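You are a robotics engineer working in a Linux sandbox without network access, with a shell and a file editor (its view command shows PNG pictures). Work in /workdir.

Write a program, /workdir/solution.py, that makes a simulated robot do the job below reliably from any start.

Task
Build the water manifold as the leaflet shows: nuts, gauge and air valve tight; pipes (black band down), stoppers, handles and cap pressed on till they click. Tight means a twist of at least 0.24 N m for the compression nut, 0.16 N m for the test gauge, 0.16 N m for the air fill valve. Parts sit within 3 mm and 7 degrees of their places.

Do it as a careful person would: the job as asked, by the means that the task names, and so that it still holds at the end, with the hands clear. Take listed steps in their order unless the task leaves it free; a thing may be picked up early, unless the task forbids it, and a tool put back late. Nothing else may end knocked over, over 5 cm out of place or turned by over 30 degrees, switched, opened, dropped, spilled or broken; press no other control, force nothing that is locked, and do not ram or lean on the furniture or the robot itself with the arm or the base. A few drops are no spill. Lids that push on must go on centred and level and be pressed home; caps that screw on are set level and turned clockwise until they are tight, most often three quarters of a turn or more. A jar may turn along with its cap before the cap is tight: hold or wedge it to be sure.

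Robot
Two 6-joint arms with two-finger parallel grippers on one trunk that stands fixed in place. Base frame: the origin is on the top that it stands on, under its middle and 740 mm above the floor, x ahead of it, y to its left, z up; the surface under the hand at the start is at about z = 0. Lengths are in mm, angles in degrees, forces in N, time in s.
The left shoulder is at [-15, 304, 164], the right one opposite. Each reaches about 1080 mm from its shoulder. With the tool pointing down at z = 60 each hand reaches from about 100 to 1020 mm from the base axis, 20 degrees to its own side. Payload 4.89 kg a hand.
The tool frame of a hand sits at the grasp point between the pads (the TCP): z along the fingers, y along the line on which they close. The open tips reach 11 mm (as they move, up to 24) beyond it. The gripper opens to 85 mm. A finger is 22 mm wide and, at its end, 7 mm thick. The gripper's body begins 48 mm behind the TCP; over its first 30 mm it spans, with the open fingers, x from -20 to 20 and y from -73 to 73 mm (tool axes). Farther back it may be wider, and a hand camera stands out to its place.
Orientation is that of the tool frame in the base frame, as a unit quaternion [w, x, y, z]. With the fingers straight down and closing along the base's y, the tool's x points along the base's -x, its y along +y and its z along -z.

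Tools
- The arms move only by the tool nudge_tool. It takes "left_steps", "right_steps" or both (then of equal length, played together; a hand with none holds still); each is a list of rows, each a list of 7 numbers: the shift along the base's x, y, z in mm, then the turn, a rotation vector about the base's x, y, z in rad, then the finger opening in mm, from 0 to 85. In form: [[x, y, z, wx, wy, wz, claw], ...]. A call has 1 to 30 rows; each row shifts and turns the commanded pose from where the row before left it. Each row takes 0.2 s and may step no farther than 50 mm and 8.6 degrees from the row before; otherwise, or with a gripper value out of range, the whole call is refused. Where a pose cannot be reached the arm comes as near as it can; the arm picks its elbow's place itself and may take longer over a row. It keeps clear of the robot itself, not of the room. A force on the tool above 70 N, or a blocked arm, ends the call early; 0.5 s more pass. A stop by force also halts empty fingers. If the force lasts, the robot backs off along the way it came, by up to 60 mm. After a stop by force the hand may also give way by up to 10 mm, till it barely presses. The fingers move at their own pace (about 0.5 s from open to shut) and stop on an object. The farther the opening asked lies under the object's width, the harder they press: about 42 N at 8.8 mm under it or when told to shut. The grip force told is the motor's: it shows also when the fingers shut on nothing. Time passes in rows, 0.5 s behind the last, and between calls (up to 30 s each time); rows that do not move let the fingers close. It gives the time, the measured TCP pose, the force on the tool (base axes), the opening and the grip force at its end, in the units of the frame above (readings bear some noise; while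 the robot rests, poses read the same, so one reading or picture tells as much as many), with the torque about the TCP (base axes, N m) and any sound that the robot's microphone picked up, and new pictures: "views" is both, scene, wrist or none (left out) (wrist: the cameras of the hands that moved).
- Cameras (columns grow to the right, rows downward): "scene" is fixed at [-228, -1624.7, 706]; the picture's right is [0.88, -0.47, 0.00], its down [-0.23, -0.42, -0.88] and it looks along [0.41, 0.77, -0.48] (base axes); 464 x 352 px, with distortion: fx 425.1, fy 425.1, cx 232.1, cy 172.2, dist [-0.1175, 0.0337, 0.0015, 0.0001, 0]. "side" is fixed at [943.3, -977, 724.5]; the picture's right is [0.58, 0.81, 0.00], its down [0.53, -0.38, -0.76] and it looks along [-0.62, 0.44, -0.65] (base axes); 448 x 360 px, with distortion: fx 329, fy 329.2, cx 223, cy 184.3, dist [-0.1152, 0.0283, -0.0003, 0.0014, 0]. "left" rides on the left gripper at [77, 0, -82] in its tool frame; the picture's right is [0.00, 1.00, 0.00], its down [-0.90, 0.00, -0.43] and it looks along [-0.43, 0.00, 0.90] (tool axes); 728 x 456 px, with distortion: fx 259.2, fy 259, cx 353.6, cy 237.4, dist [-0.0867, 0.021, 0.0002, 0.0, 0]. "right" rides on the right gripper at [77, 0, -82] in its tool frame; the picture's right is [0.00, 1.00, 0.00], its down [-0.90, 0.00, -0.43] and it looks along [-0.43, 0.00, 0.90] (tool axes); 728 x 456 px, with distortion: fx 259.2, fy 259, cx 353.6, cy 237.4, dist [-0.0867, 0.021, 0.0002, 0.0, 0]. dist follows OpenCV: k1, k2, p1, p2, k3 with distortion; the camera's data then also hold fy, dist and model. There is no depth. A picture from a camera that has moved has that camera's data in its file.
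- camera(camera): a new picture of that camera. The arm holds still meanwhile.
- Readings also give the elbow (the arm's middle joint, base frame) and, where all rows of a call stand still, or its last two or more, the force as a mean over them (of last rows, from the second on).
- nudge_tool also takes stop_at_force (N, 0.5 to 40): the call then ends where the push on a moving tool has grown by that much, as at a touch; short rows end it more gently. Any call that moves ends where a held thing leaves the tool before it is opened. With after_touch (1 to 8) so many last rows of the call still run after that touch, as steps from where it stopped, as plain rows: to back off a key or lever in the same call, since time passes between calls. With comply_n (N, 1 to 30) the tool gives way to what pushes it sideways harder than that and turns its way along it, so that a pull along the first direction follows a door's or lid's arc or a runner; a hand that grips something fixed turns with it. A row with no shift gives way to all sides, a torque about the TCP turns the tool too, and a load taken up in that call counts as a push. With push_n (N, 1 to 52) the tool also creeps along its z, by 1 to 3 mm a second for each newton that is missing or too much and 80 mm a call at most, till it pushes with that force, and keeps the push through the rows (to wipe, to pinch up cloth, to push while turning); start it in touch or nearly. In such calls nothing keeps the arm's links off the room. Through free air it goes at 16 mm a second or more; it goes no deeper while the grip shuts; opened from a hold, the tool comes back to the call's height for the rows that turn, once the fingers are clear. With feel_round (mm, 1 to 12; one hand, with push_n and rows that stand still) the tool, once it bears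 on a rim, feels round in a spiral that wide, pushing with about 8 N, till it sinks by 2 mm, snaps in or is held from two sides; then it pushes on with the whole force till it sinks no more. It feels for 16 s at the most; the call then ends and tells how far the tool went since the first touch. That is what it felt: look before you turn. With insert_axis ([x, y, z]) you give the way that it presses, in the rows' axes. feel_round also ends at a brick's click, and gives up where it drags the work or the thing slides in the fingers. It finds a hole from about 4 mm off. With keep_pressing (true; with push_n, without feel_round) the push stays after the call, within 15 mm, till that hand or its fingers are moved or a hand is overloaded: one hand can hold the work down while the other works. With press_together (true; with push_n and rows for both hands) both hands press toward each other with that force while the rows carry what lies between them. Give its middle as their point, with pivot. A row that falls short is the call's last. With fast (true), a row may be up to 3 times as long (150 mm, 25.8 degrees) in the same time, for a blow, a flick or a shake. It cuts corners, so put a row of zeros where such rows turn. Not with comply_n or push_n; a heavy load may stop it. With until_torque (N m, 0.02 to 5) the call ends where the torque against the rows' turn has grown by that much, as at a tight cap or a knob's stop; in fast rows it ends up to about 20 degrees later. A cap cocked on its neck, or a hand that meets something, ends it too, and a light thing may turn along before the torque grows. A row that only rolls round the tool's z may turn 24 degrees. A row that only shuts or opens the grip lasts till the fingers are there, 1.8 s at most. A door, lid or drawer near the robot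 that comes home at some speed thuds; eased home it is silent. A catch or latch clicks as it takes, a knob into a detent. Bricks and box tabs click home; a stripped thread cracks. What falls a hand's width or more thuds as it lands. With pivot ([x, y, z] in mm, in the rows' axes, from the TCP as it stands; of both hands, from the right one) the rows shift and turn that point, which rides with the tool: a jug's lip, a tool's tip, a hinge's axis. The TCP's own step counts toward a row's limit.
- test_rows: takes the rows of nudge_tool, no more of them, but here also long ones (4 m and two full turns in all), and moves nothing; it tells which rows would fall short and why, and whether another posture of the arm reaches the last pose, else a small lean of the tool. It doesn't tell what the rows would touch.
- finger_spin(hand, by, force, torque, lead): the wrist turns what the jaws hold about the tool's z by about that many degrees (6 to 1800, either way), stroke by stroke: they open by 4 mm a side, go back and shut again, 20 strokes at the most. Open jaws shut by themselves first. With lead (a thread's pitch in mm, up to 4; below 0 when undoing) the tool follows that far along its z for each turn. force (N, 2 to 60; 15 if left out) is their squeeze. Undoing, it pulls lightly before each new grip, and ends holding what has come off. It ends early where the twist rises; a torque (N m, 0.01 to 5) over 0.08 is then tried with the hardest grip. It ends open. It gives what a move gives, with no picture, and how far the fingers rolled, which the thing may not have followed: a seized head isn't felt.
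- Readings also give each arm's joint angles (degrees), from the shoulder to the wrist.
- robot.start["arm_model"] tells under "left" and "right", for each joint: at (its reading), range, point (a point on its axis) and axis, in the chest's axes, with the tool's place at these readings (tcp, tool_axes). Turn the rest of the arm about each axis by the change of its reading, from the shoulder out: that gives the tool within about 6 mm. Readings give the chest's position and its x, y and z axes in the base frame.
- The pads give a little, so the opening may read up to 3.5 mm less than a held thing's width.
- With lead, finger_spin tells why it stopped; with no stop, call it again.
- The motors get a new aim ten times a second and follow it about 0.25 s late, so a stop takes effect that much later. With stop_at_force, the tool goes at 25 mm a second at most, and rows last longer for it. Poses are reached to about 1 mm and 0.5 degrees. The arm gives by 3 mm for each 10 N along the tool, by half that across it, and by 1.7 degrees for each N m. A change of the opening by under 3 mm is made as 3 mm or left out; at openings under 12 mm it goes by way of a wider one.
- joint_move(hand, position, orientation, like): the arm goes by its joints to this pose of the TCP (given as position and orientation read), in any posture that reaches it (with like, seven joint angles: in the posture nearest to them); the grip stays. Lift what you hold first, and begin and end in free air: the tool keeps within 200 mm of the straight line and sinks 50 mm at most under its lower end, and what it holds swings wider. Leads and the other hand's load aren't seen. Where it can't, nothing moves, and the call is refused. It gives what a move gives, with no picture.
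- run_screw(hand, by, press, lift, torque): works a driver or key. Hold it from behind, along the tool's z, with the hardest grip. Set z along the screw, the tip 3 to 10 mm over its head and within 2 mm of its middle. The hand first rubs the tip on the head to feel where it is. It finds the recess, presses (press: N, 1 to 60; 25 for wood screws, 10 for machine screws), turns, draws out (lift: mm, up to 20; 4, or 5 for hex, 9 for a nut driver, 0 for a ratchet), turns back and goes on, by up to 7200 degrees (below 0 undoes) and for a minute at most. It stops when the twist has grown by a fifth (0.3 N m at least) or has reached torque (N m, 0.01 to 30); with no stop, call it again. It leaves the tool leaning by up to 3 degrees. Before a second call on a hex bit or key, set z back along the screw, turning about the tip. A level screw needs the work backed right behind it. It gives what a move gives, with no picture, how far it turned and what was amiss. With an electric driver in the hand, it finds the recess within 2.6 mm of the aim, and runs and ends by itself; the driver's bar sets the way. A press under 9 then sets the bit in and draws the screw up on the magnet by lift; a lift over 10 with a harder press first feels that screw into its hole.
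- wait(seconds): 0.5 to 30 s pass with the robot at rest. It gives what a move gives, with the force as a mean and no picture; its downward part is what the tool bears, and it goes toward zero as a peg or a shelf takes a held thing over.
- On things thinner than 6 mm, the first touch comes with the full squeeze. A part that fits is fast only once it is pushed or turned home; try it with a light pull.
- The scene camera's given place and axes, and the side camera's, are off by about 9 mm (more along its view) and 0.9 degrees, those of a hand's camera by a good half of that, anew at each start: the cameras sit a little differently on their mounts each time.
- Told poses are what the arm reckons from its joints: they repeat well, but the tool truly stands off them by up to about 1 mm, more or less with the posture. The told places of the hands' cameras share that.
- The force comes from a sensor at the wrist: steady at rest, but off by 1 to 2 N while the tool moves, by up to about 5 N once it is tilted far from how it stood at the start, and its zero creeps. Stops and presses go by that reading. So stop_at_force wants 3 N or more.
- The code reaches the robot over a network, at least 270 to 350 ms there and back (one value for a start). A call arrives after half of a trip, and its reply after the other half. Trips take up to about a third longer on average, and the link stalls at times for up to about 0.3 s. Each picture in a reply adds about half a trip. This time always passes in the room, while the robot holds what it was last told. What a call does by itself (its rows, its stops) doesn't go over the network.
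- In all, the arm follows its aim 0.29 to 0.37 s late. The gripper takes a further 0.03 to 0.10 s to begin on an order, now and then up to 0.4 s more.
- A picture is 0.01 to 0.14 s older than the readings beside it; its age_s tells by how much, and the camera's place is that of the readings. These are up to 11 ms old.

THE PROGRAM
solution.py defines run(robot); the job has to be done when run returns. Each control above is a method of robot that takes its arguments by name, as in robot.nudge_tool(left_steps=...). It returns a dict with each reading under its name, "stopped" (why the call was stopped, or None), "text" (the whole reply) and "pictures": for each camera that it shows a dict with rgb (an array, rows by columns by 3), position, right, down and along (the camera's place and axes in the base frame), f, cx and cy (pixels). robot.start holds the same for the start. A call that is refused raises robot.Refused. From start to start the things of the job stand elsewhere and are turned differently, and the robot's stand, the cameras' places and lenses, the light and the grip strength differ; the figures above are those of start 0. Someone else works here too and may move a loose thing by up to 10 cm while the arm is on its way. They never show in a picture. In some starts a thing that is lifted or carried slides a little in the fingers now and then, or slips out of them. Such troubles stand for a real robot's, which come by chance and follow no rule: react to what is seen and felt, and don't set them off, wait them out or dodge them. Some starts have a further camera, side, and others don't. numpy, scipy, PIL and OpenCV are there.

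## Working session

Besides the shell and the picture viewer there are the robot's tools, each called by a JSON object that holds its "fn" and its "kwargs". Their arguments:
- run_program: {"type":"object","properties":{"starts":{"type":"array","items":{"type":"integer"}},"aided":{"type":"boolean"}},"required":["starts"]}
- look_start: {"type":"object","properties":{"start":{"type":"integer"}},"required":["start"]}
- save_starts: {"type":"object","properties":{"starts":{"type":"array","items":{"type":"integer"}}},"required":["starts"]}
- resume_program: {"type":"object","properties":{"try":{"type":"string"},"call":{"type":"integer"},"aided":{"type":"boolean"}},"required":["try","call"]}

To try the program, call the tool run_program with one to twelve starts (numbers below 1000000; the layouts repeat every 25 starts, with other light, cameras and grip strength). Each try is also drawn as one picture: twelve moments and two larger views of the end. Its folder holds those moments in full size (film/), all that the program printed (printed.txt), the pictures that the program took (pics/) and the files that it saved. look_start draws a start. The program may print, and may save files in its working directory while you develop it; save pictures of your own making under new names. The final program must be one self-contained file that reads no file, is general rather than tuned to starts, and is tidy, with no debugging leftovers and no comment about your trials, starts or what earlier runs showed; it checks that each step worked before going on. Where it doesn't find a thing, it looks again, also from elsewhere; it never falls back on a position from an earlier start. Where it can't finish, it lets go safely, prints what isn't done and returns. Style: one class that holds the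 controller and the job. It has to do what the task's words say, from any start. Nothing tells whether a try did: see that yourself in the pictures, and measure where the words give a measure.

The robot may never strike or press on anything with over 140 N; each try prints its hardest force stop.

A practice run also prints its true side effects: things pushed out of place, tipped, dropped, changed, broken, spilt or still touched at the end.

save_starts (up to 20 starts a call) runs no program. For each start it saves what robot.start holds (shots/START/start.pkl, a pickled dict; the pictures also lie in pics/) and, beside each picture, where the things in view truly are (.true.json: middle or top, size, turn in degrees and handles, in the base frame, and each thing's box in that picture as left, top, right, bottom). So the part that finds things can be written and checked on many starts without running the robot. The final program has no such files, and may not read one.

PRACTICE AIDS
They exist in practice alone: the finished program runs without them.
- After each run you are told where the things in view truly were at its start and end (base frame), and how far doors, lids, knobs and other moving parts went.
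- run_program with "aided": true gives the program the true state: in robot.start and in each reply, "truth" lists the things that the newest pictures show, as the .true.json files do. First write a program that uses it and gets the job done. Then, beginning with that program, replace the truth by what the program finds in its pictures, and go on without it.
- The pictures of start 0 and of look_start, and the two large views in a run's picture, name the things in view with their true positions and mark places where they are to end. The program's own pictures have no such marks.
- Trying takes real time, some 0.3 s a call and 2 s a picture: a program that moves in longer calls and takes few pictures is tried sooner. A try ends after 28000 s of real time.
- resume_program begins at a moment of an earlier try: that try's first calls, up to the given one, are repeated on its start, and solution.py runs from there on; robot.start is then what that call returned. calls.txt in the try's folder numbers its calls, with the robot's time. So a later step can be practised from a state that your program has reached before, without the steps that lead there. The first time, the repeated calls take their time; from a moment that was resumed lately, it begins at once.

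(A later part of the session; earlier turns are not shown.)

View /workdir/tmp/c3.png

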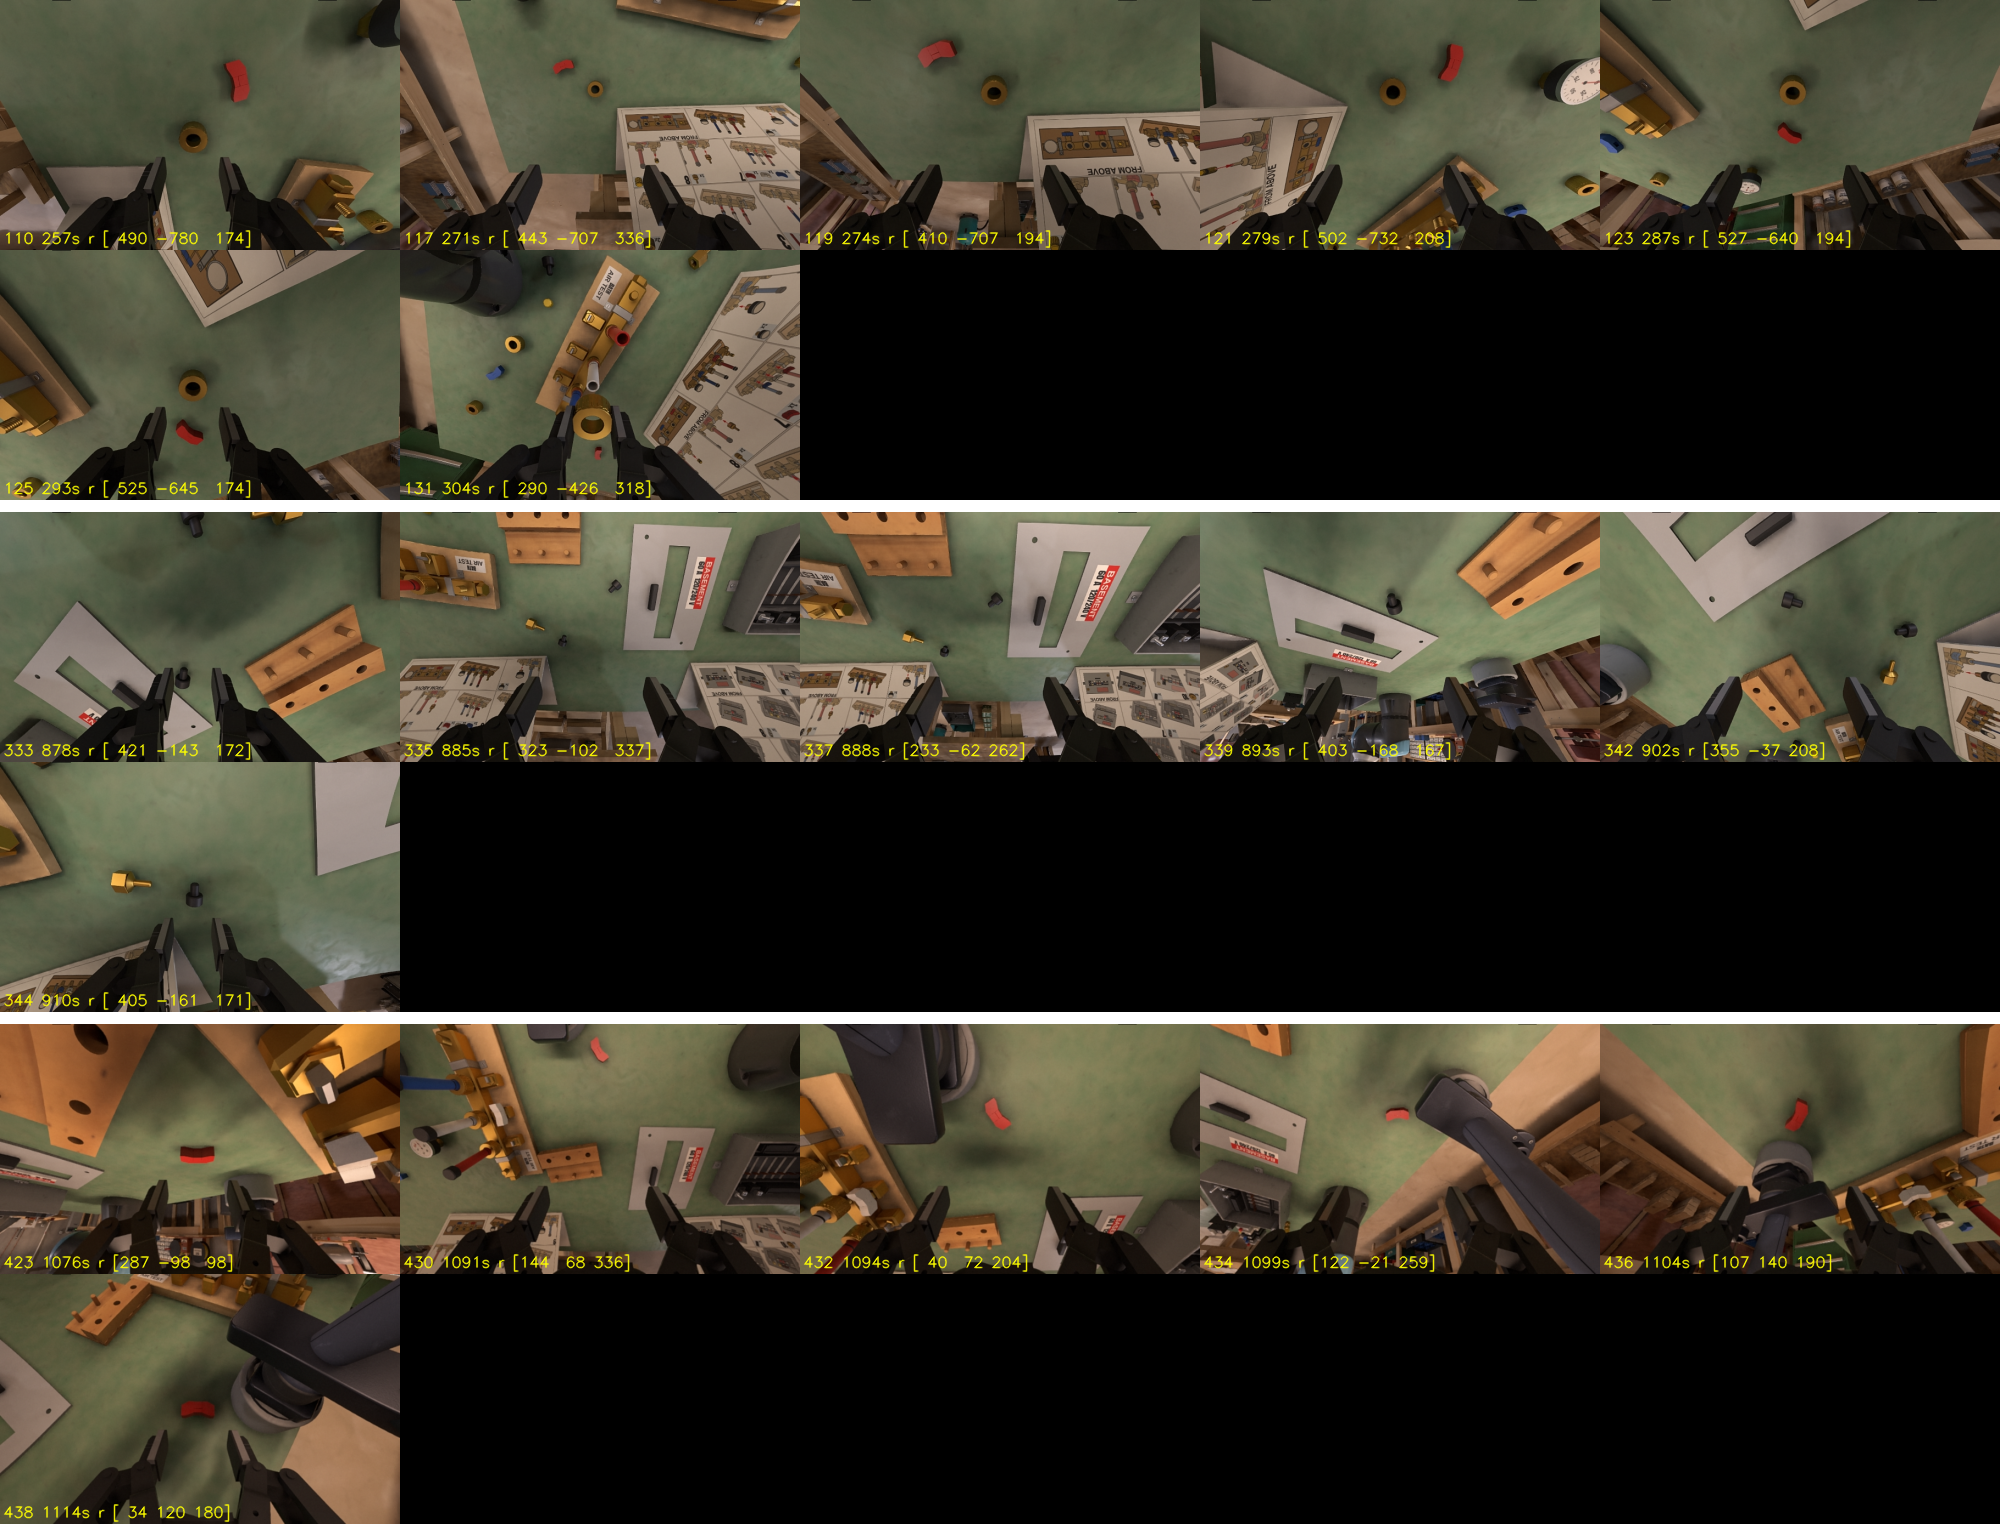

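View /workdir/tmp/c4.png

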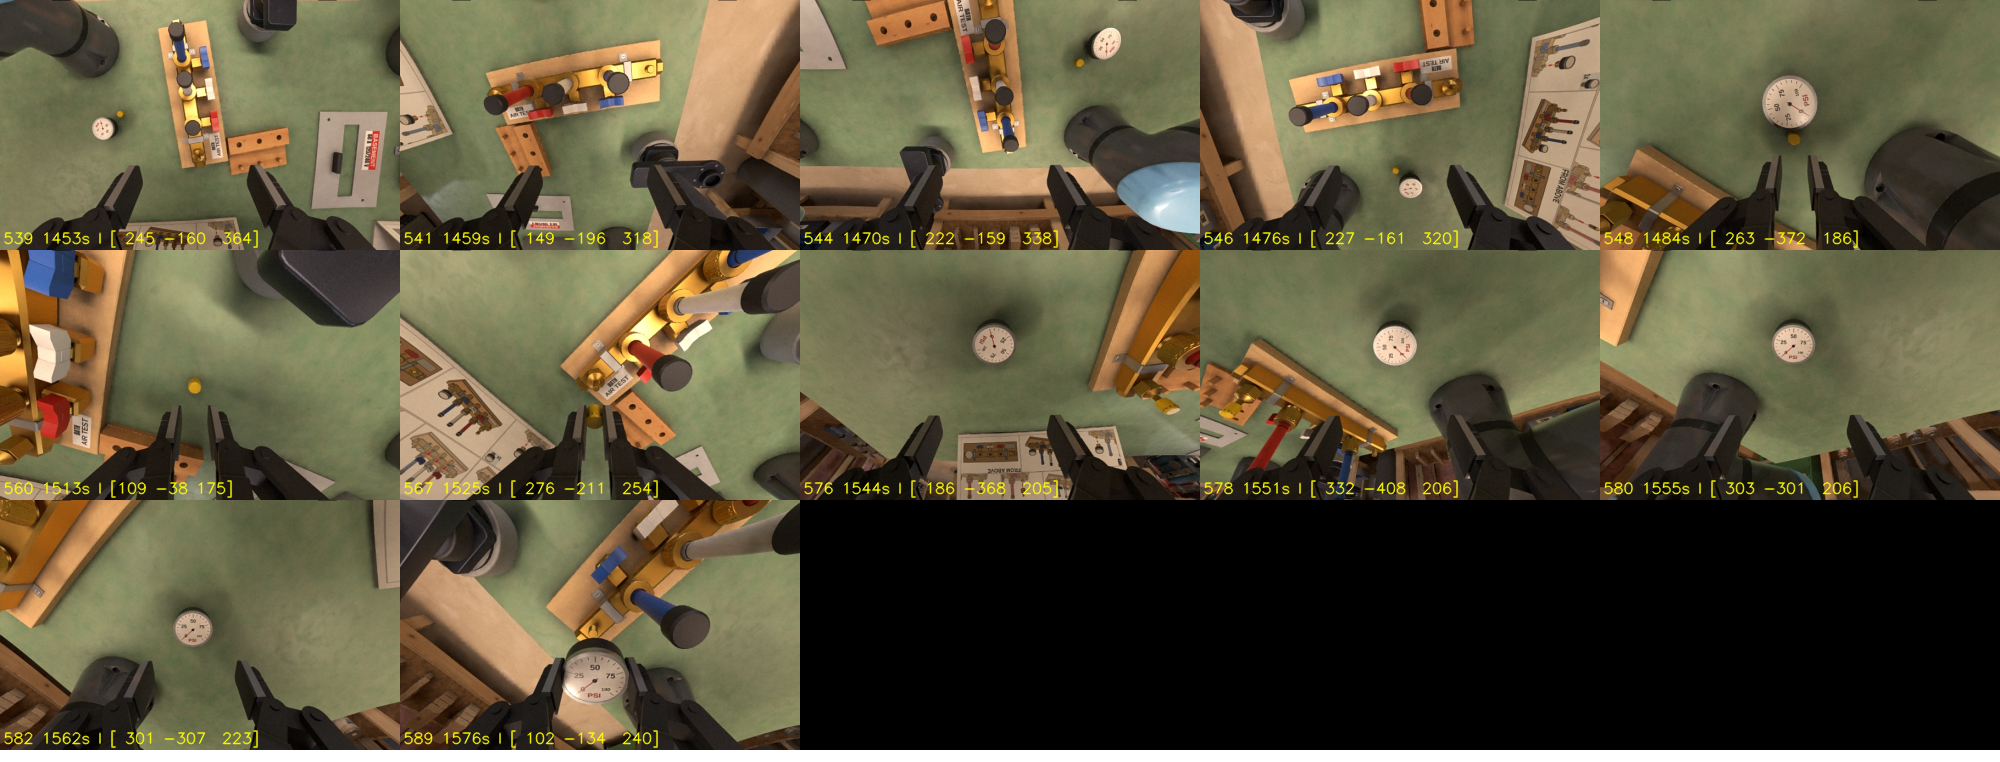

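View /workdir/tmp/c5.png

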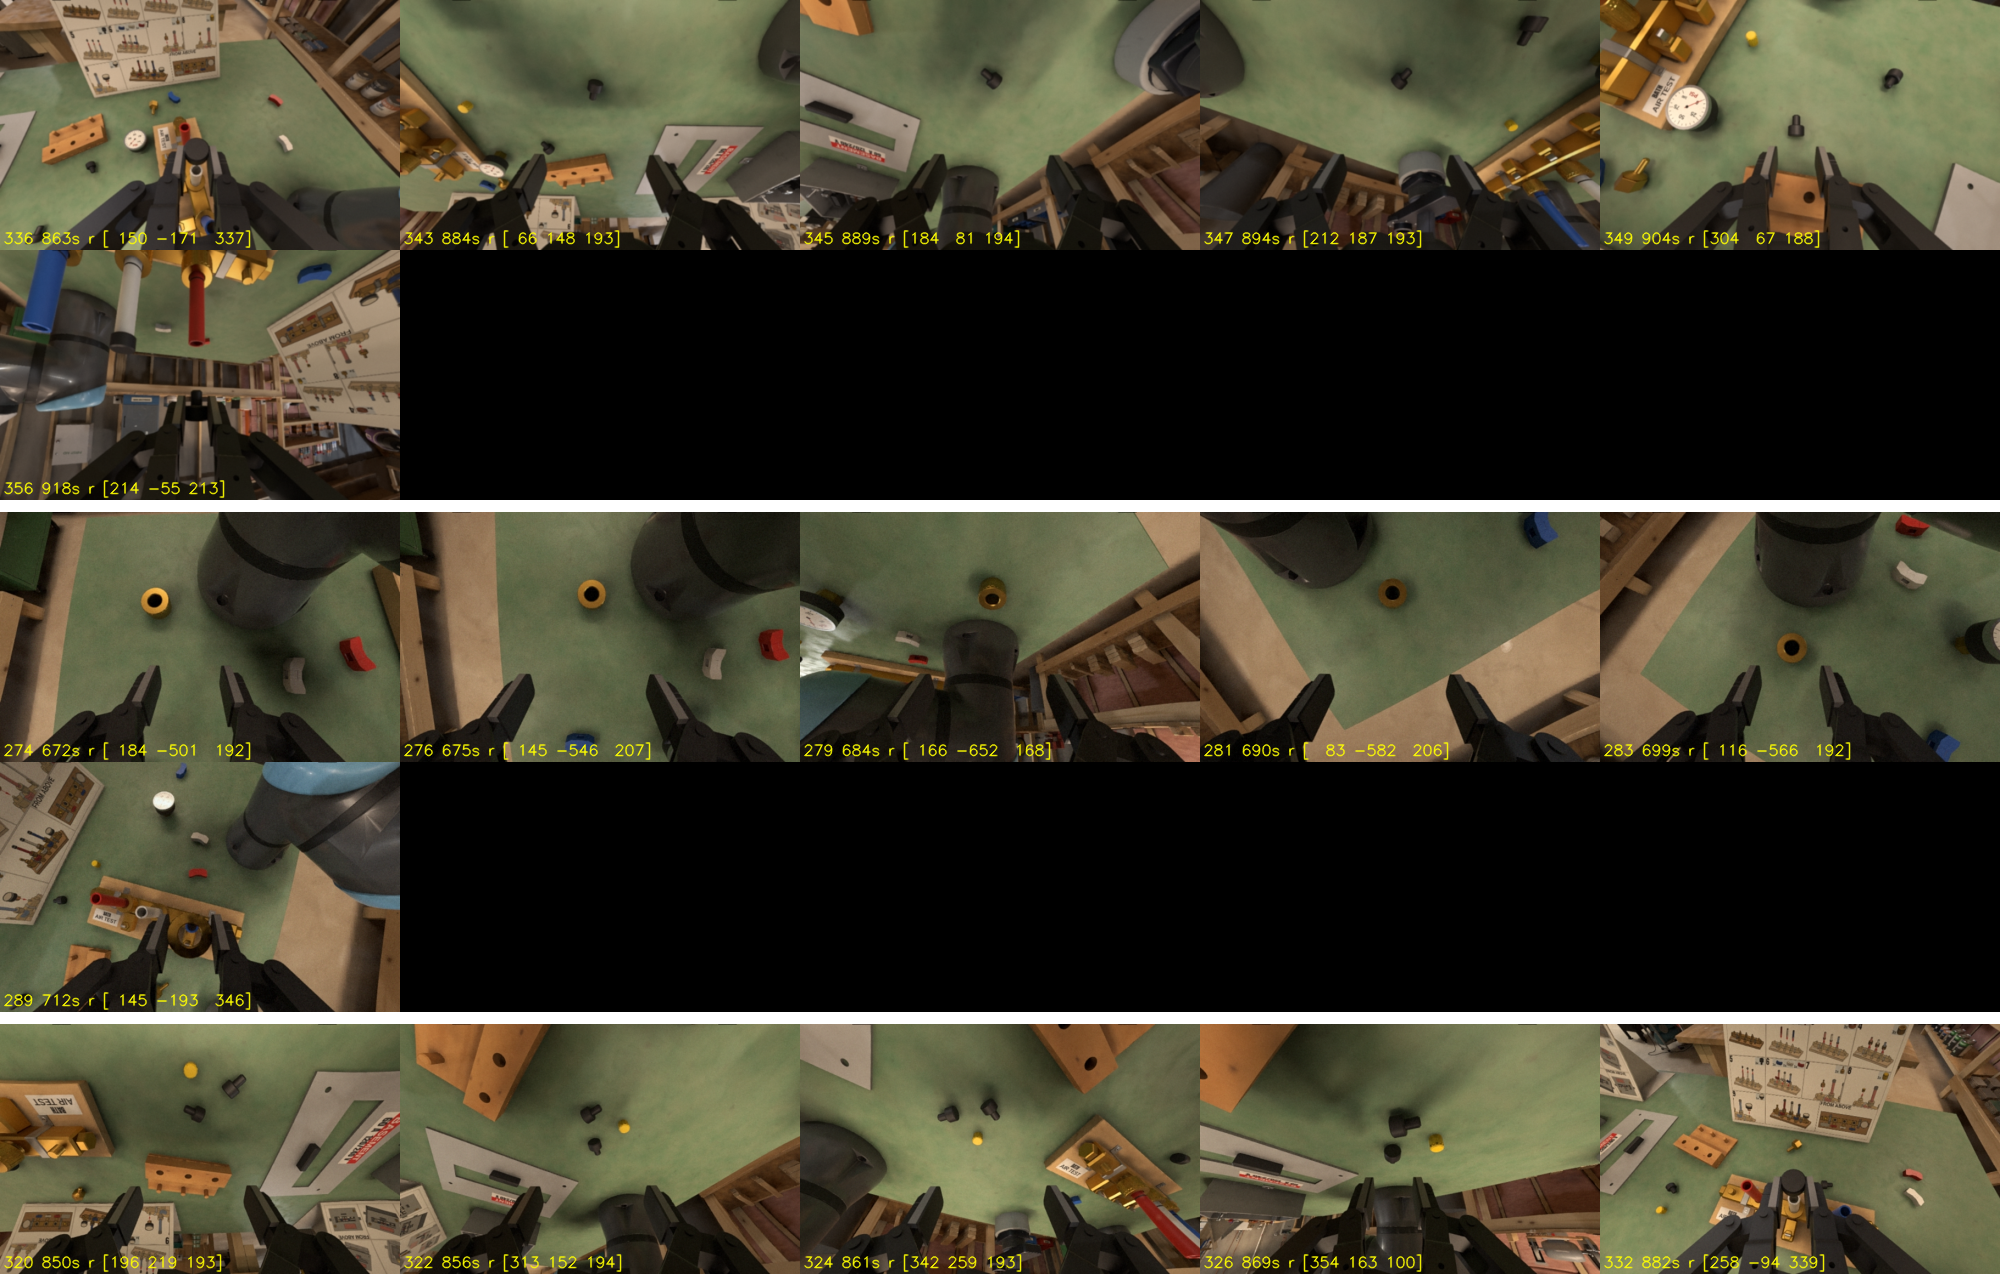

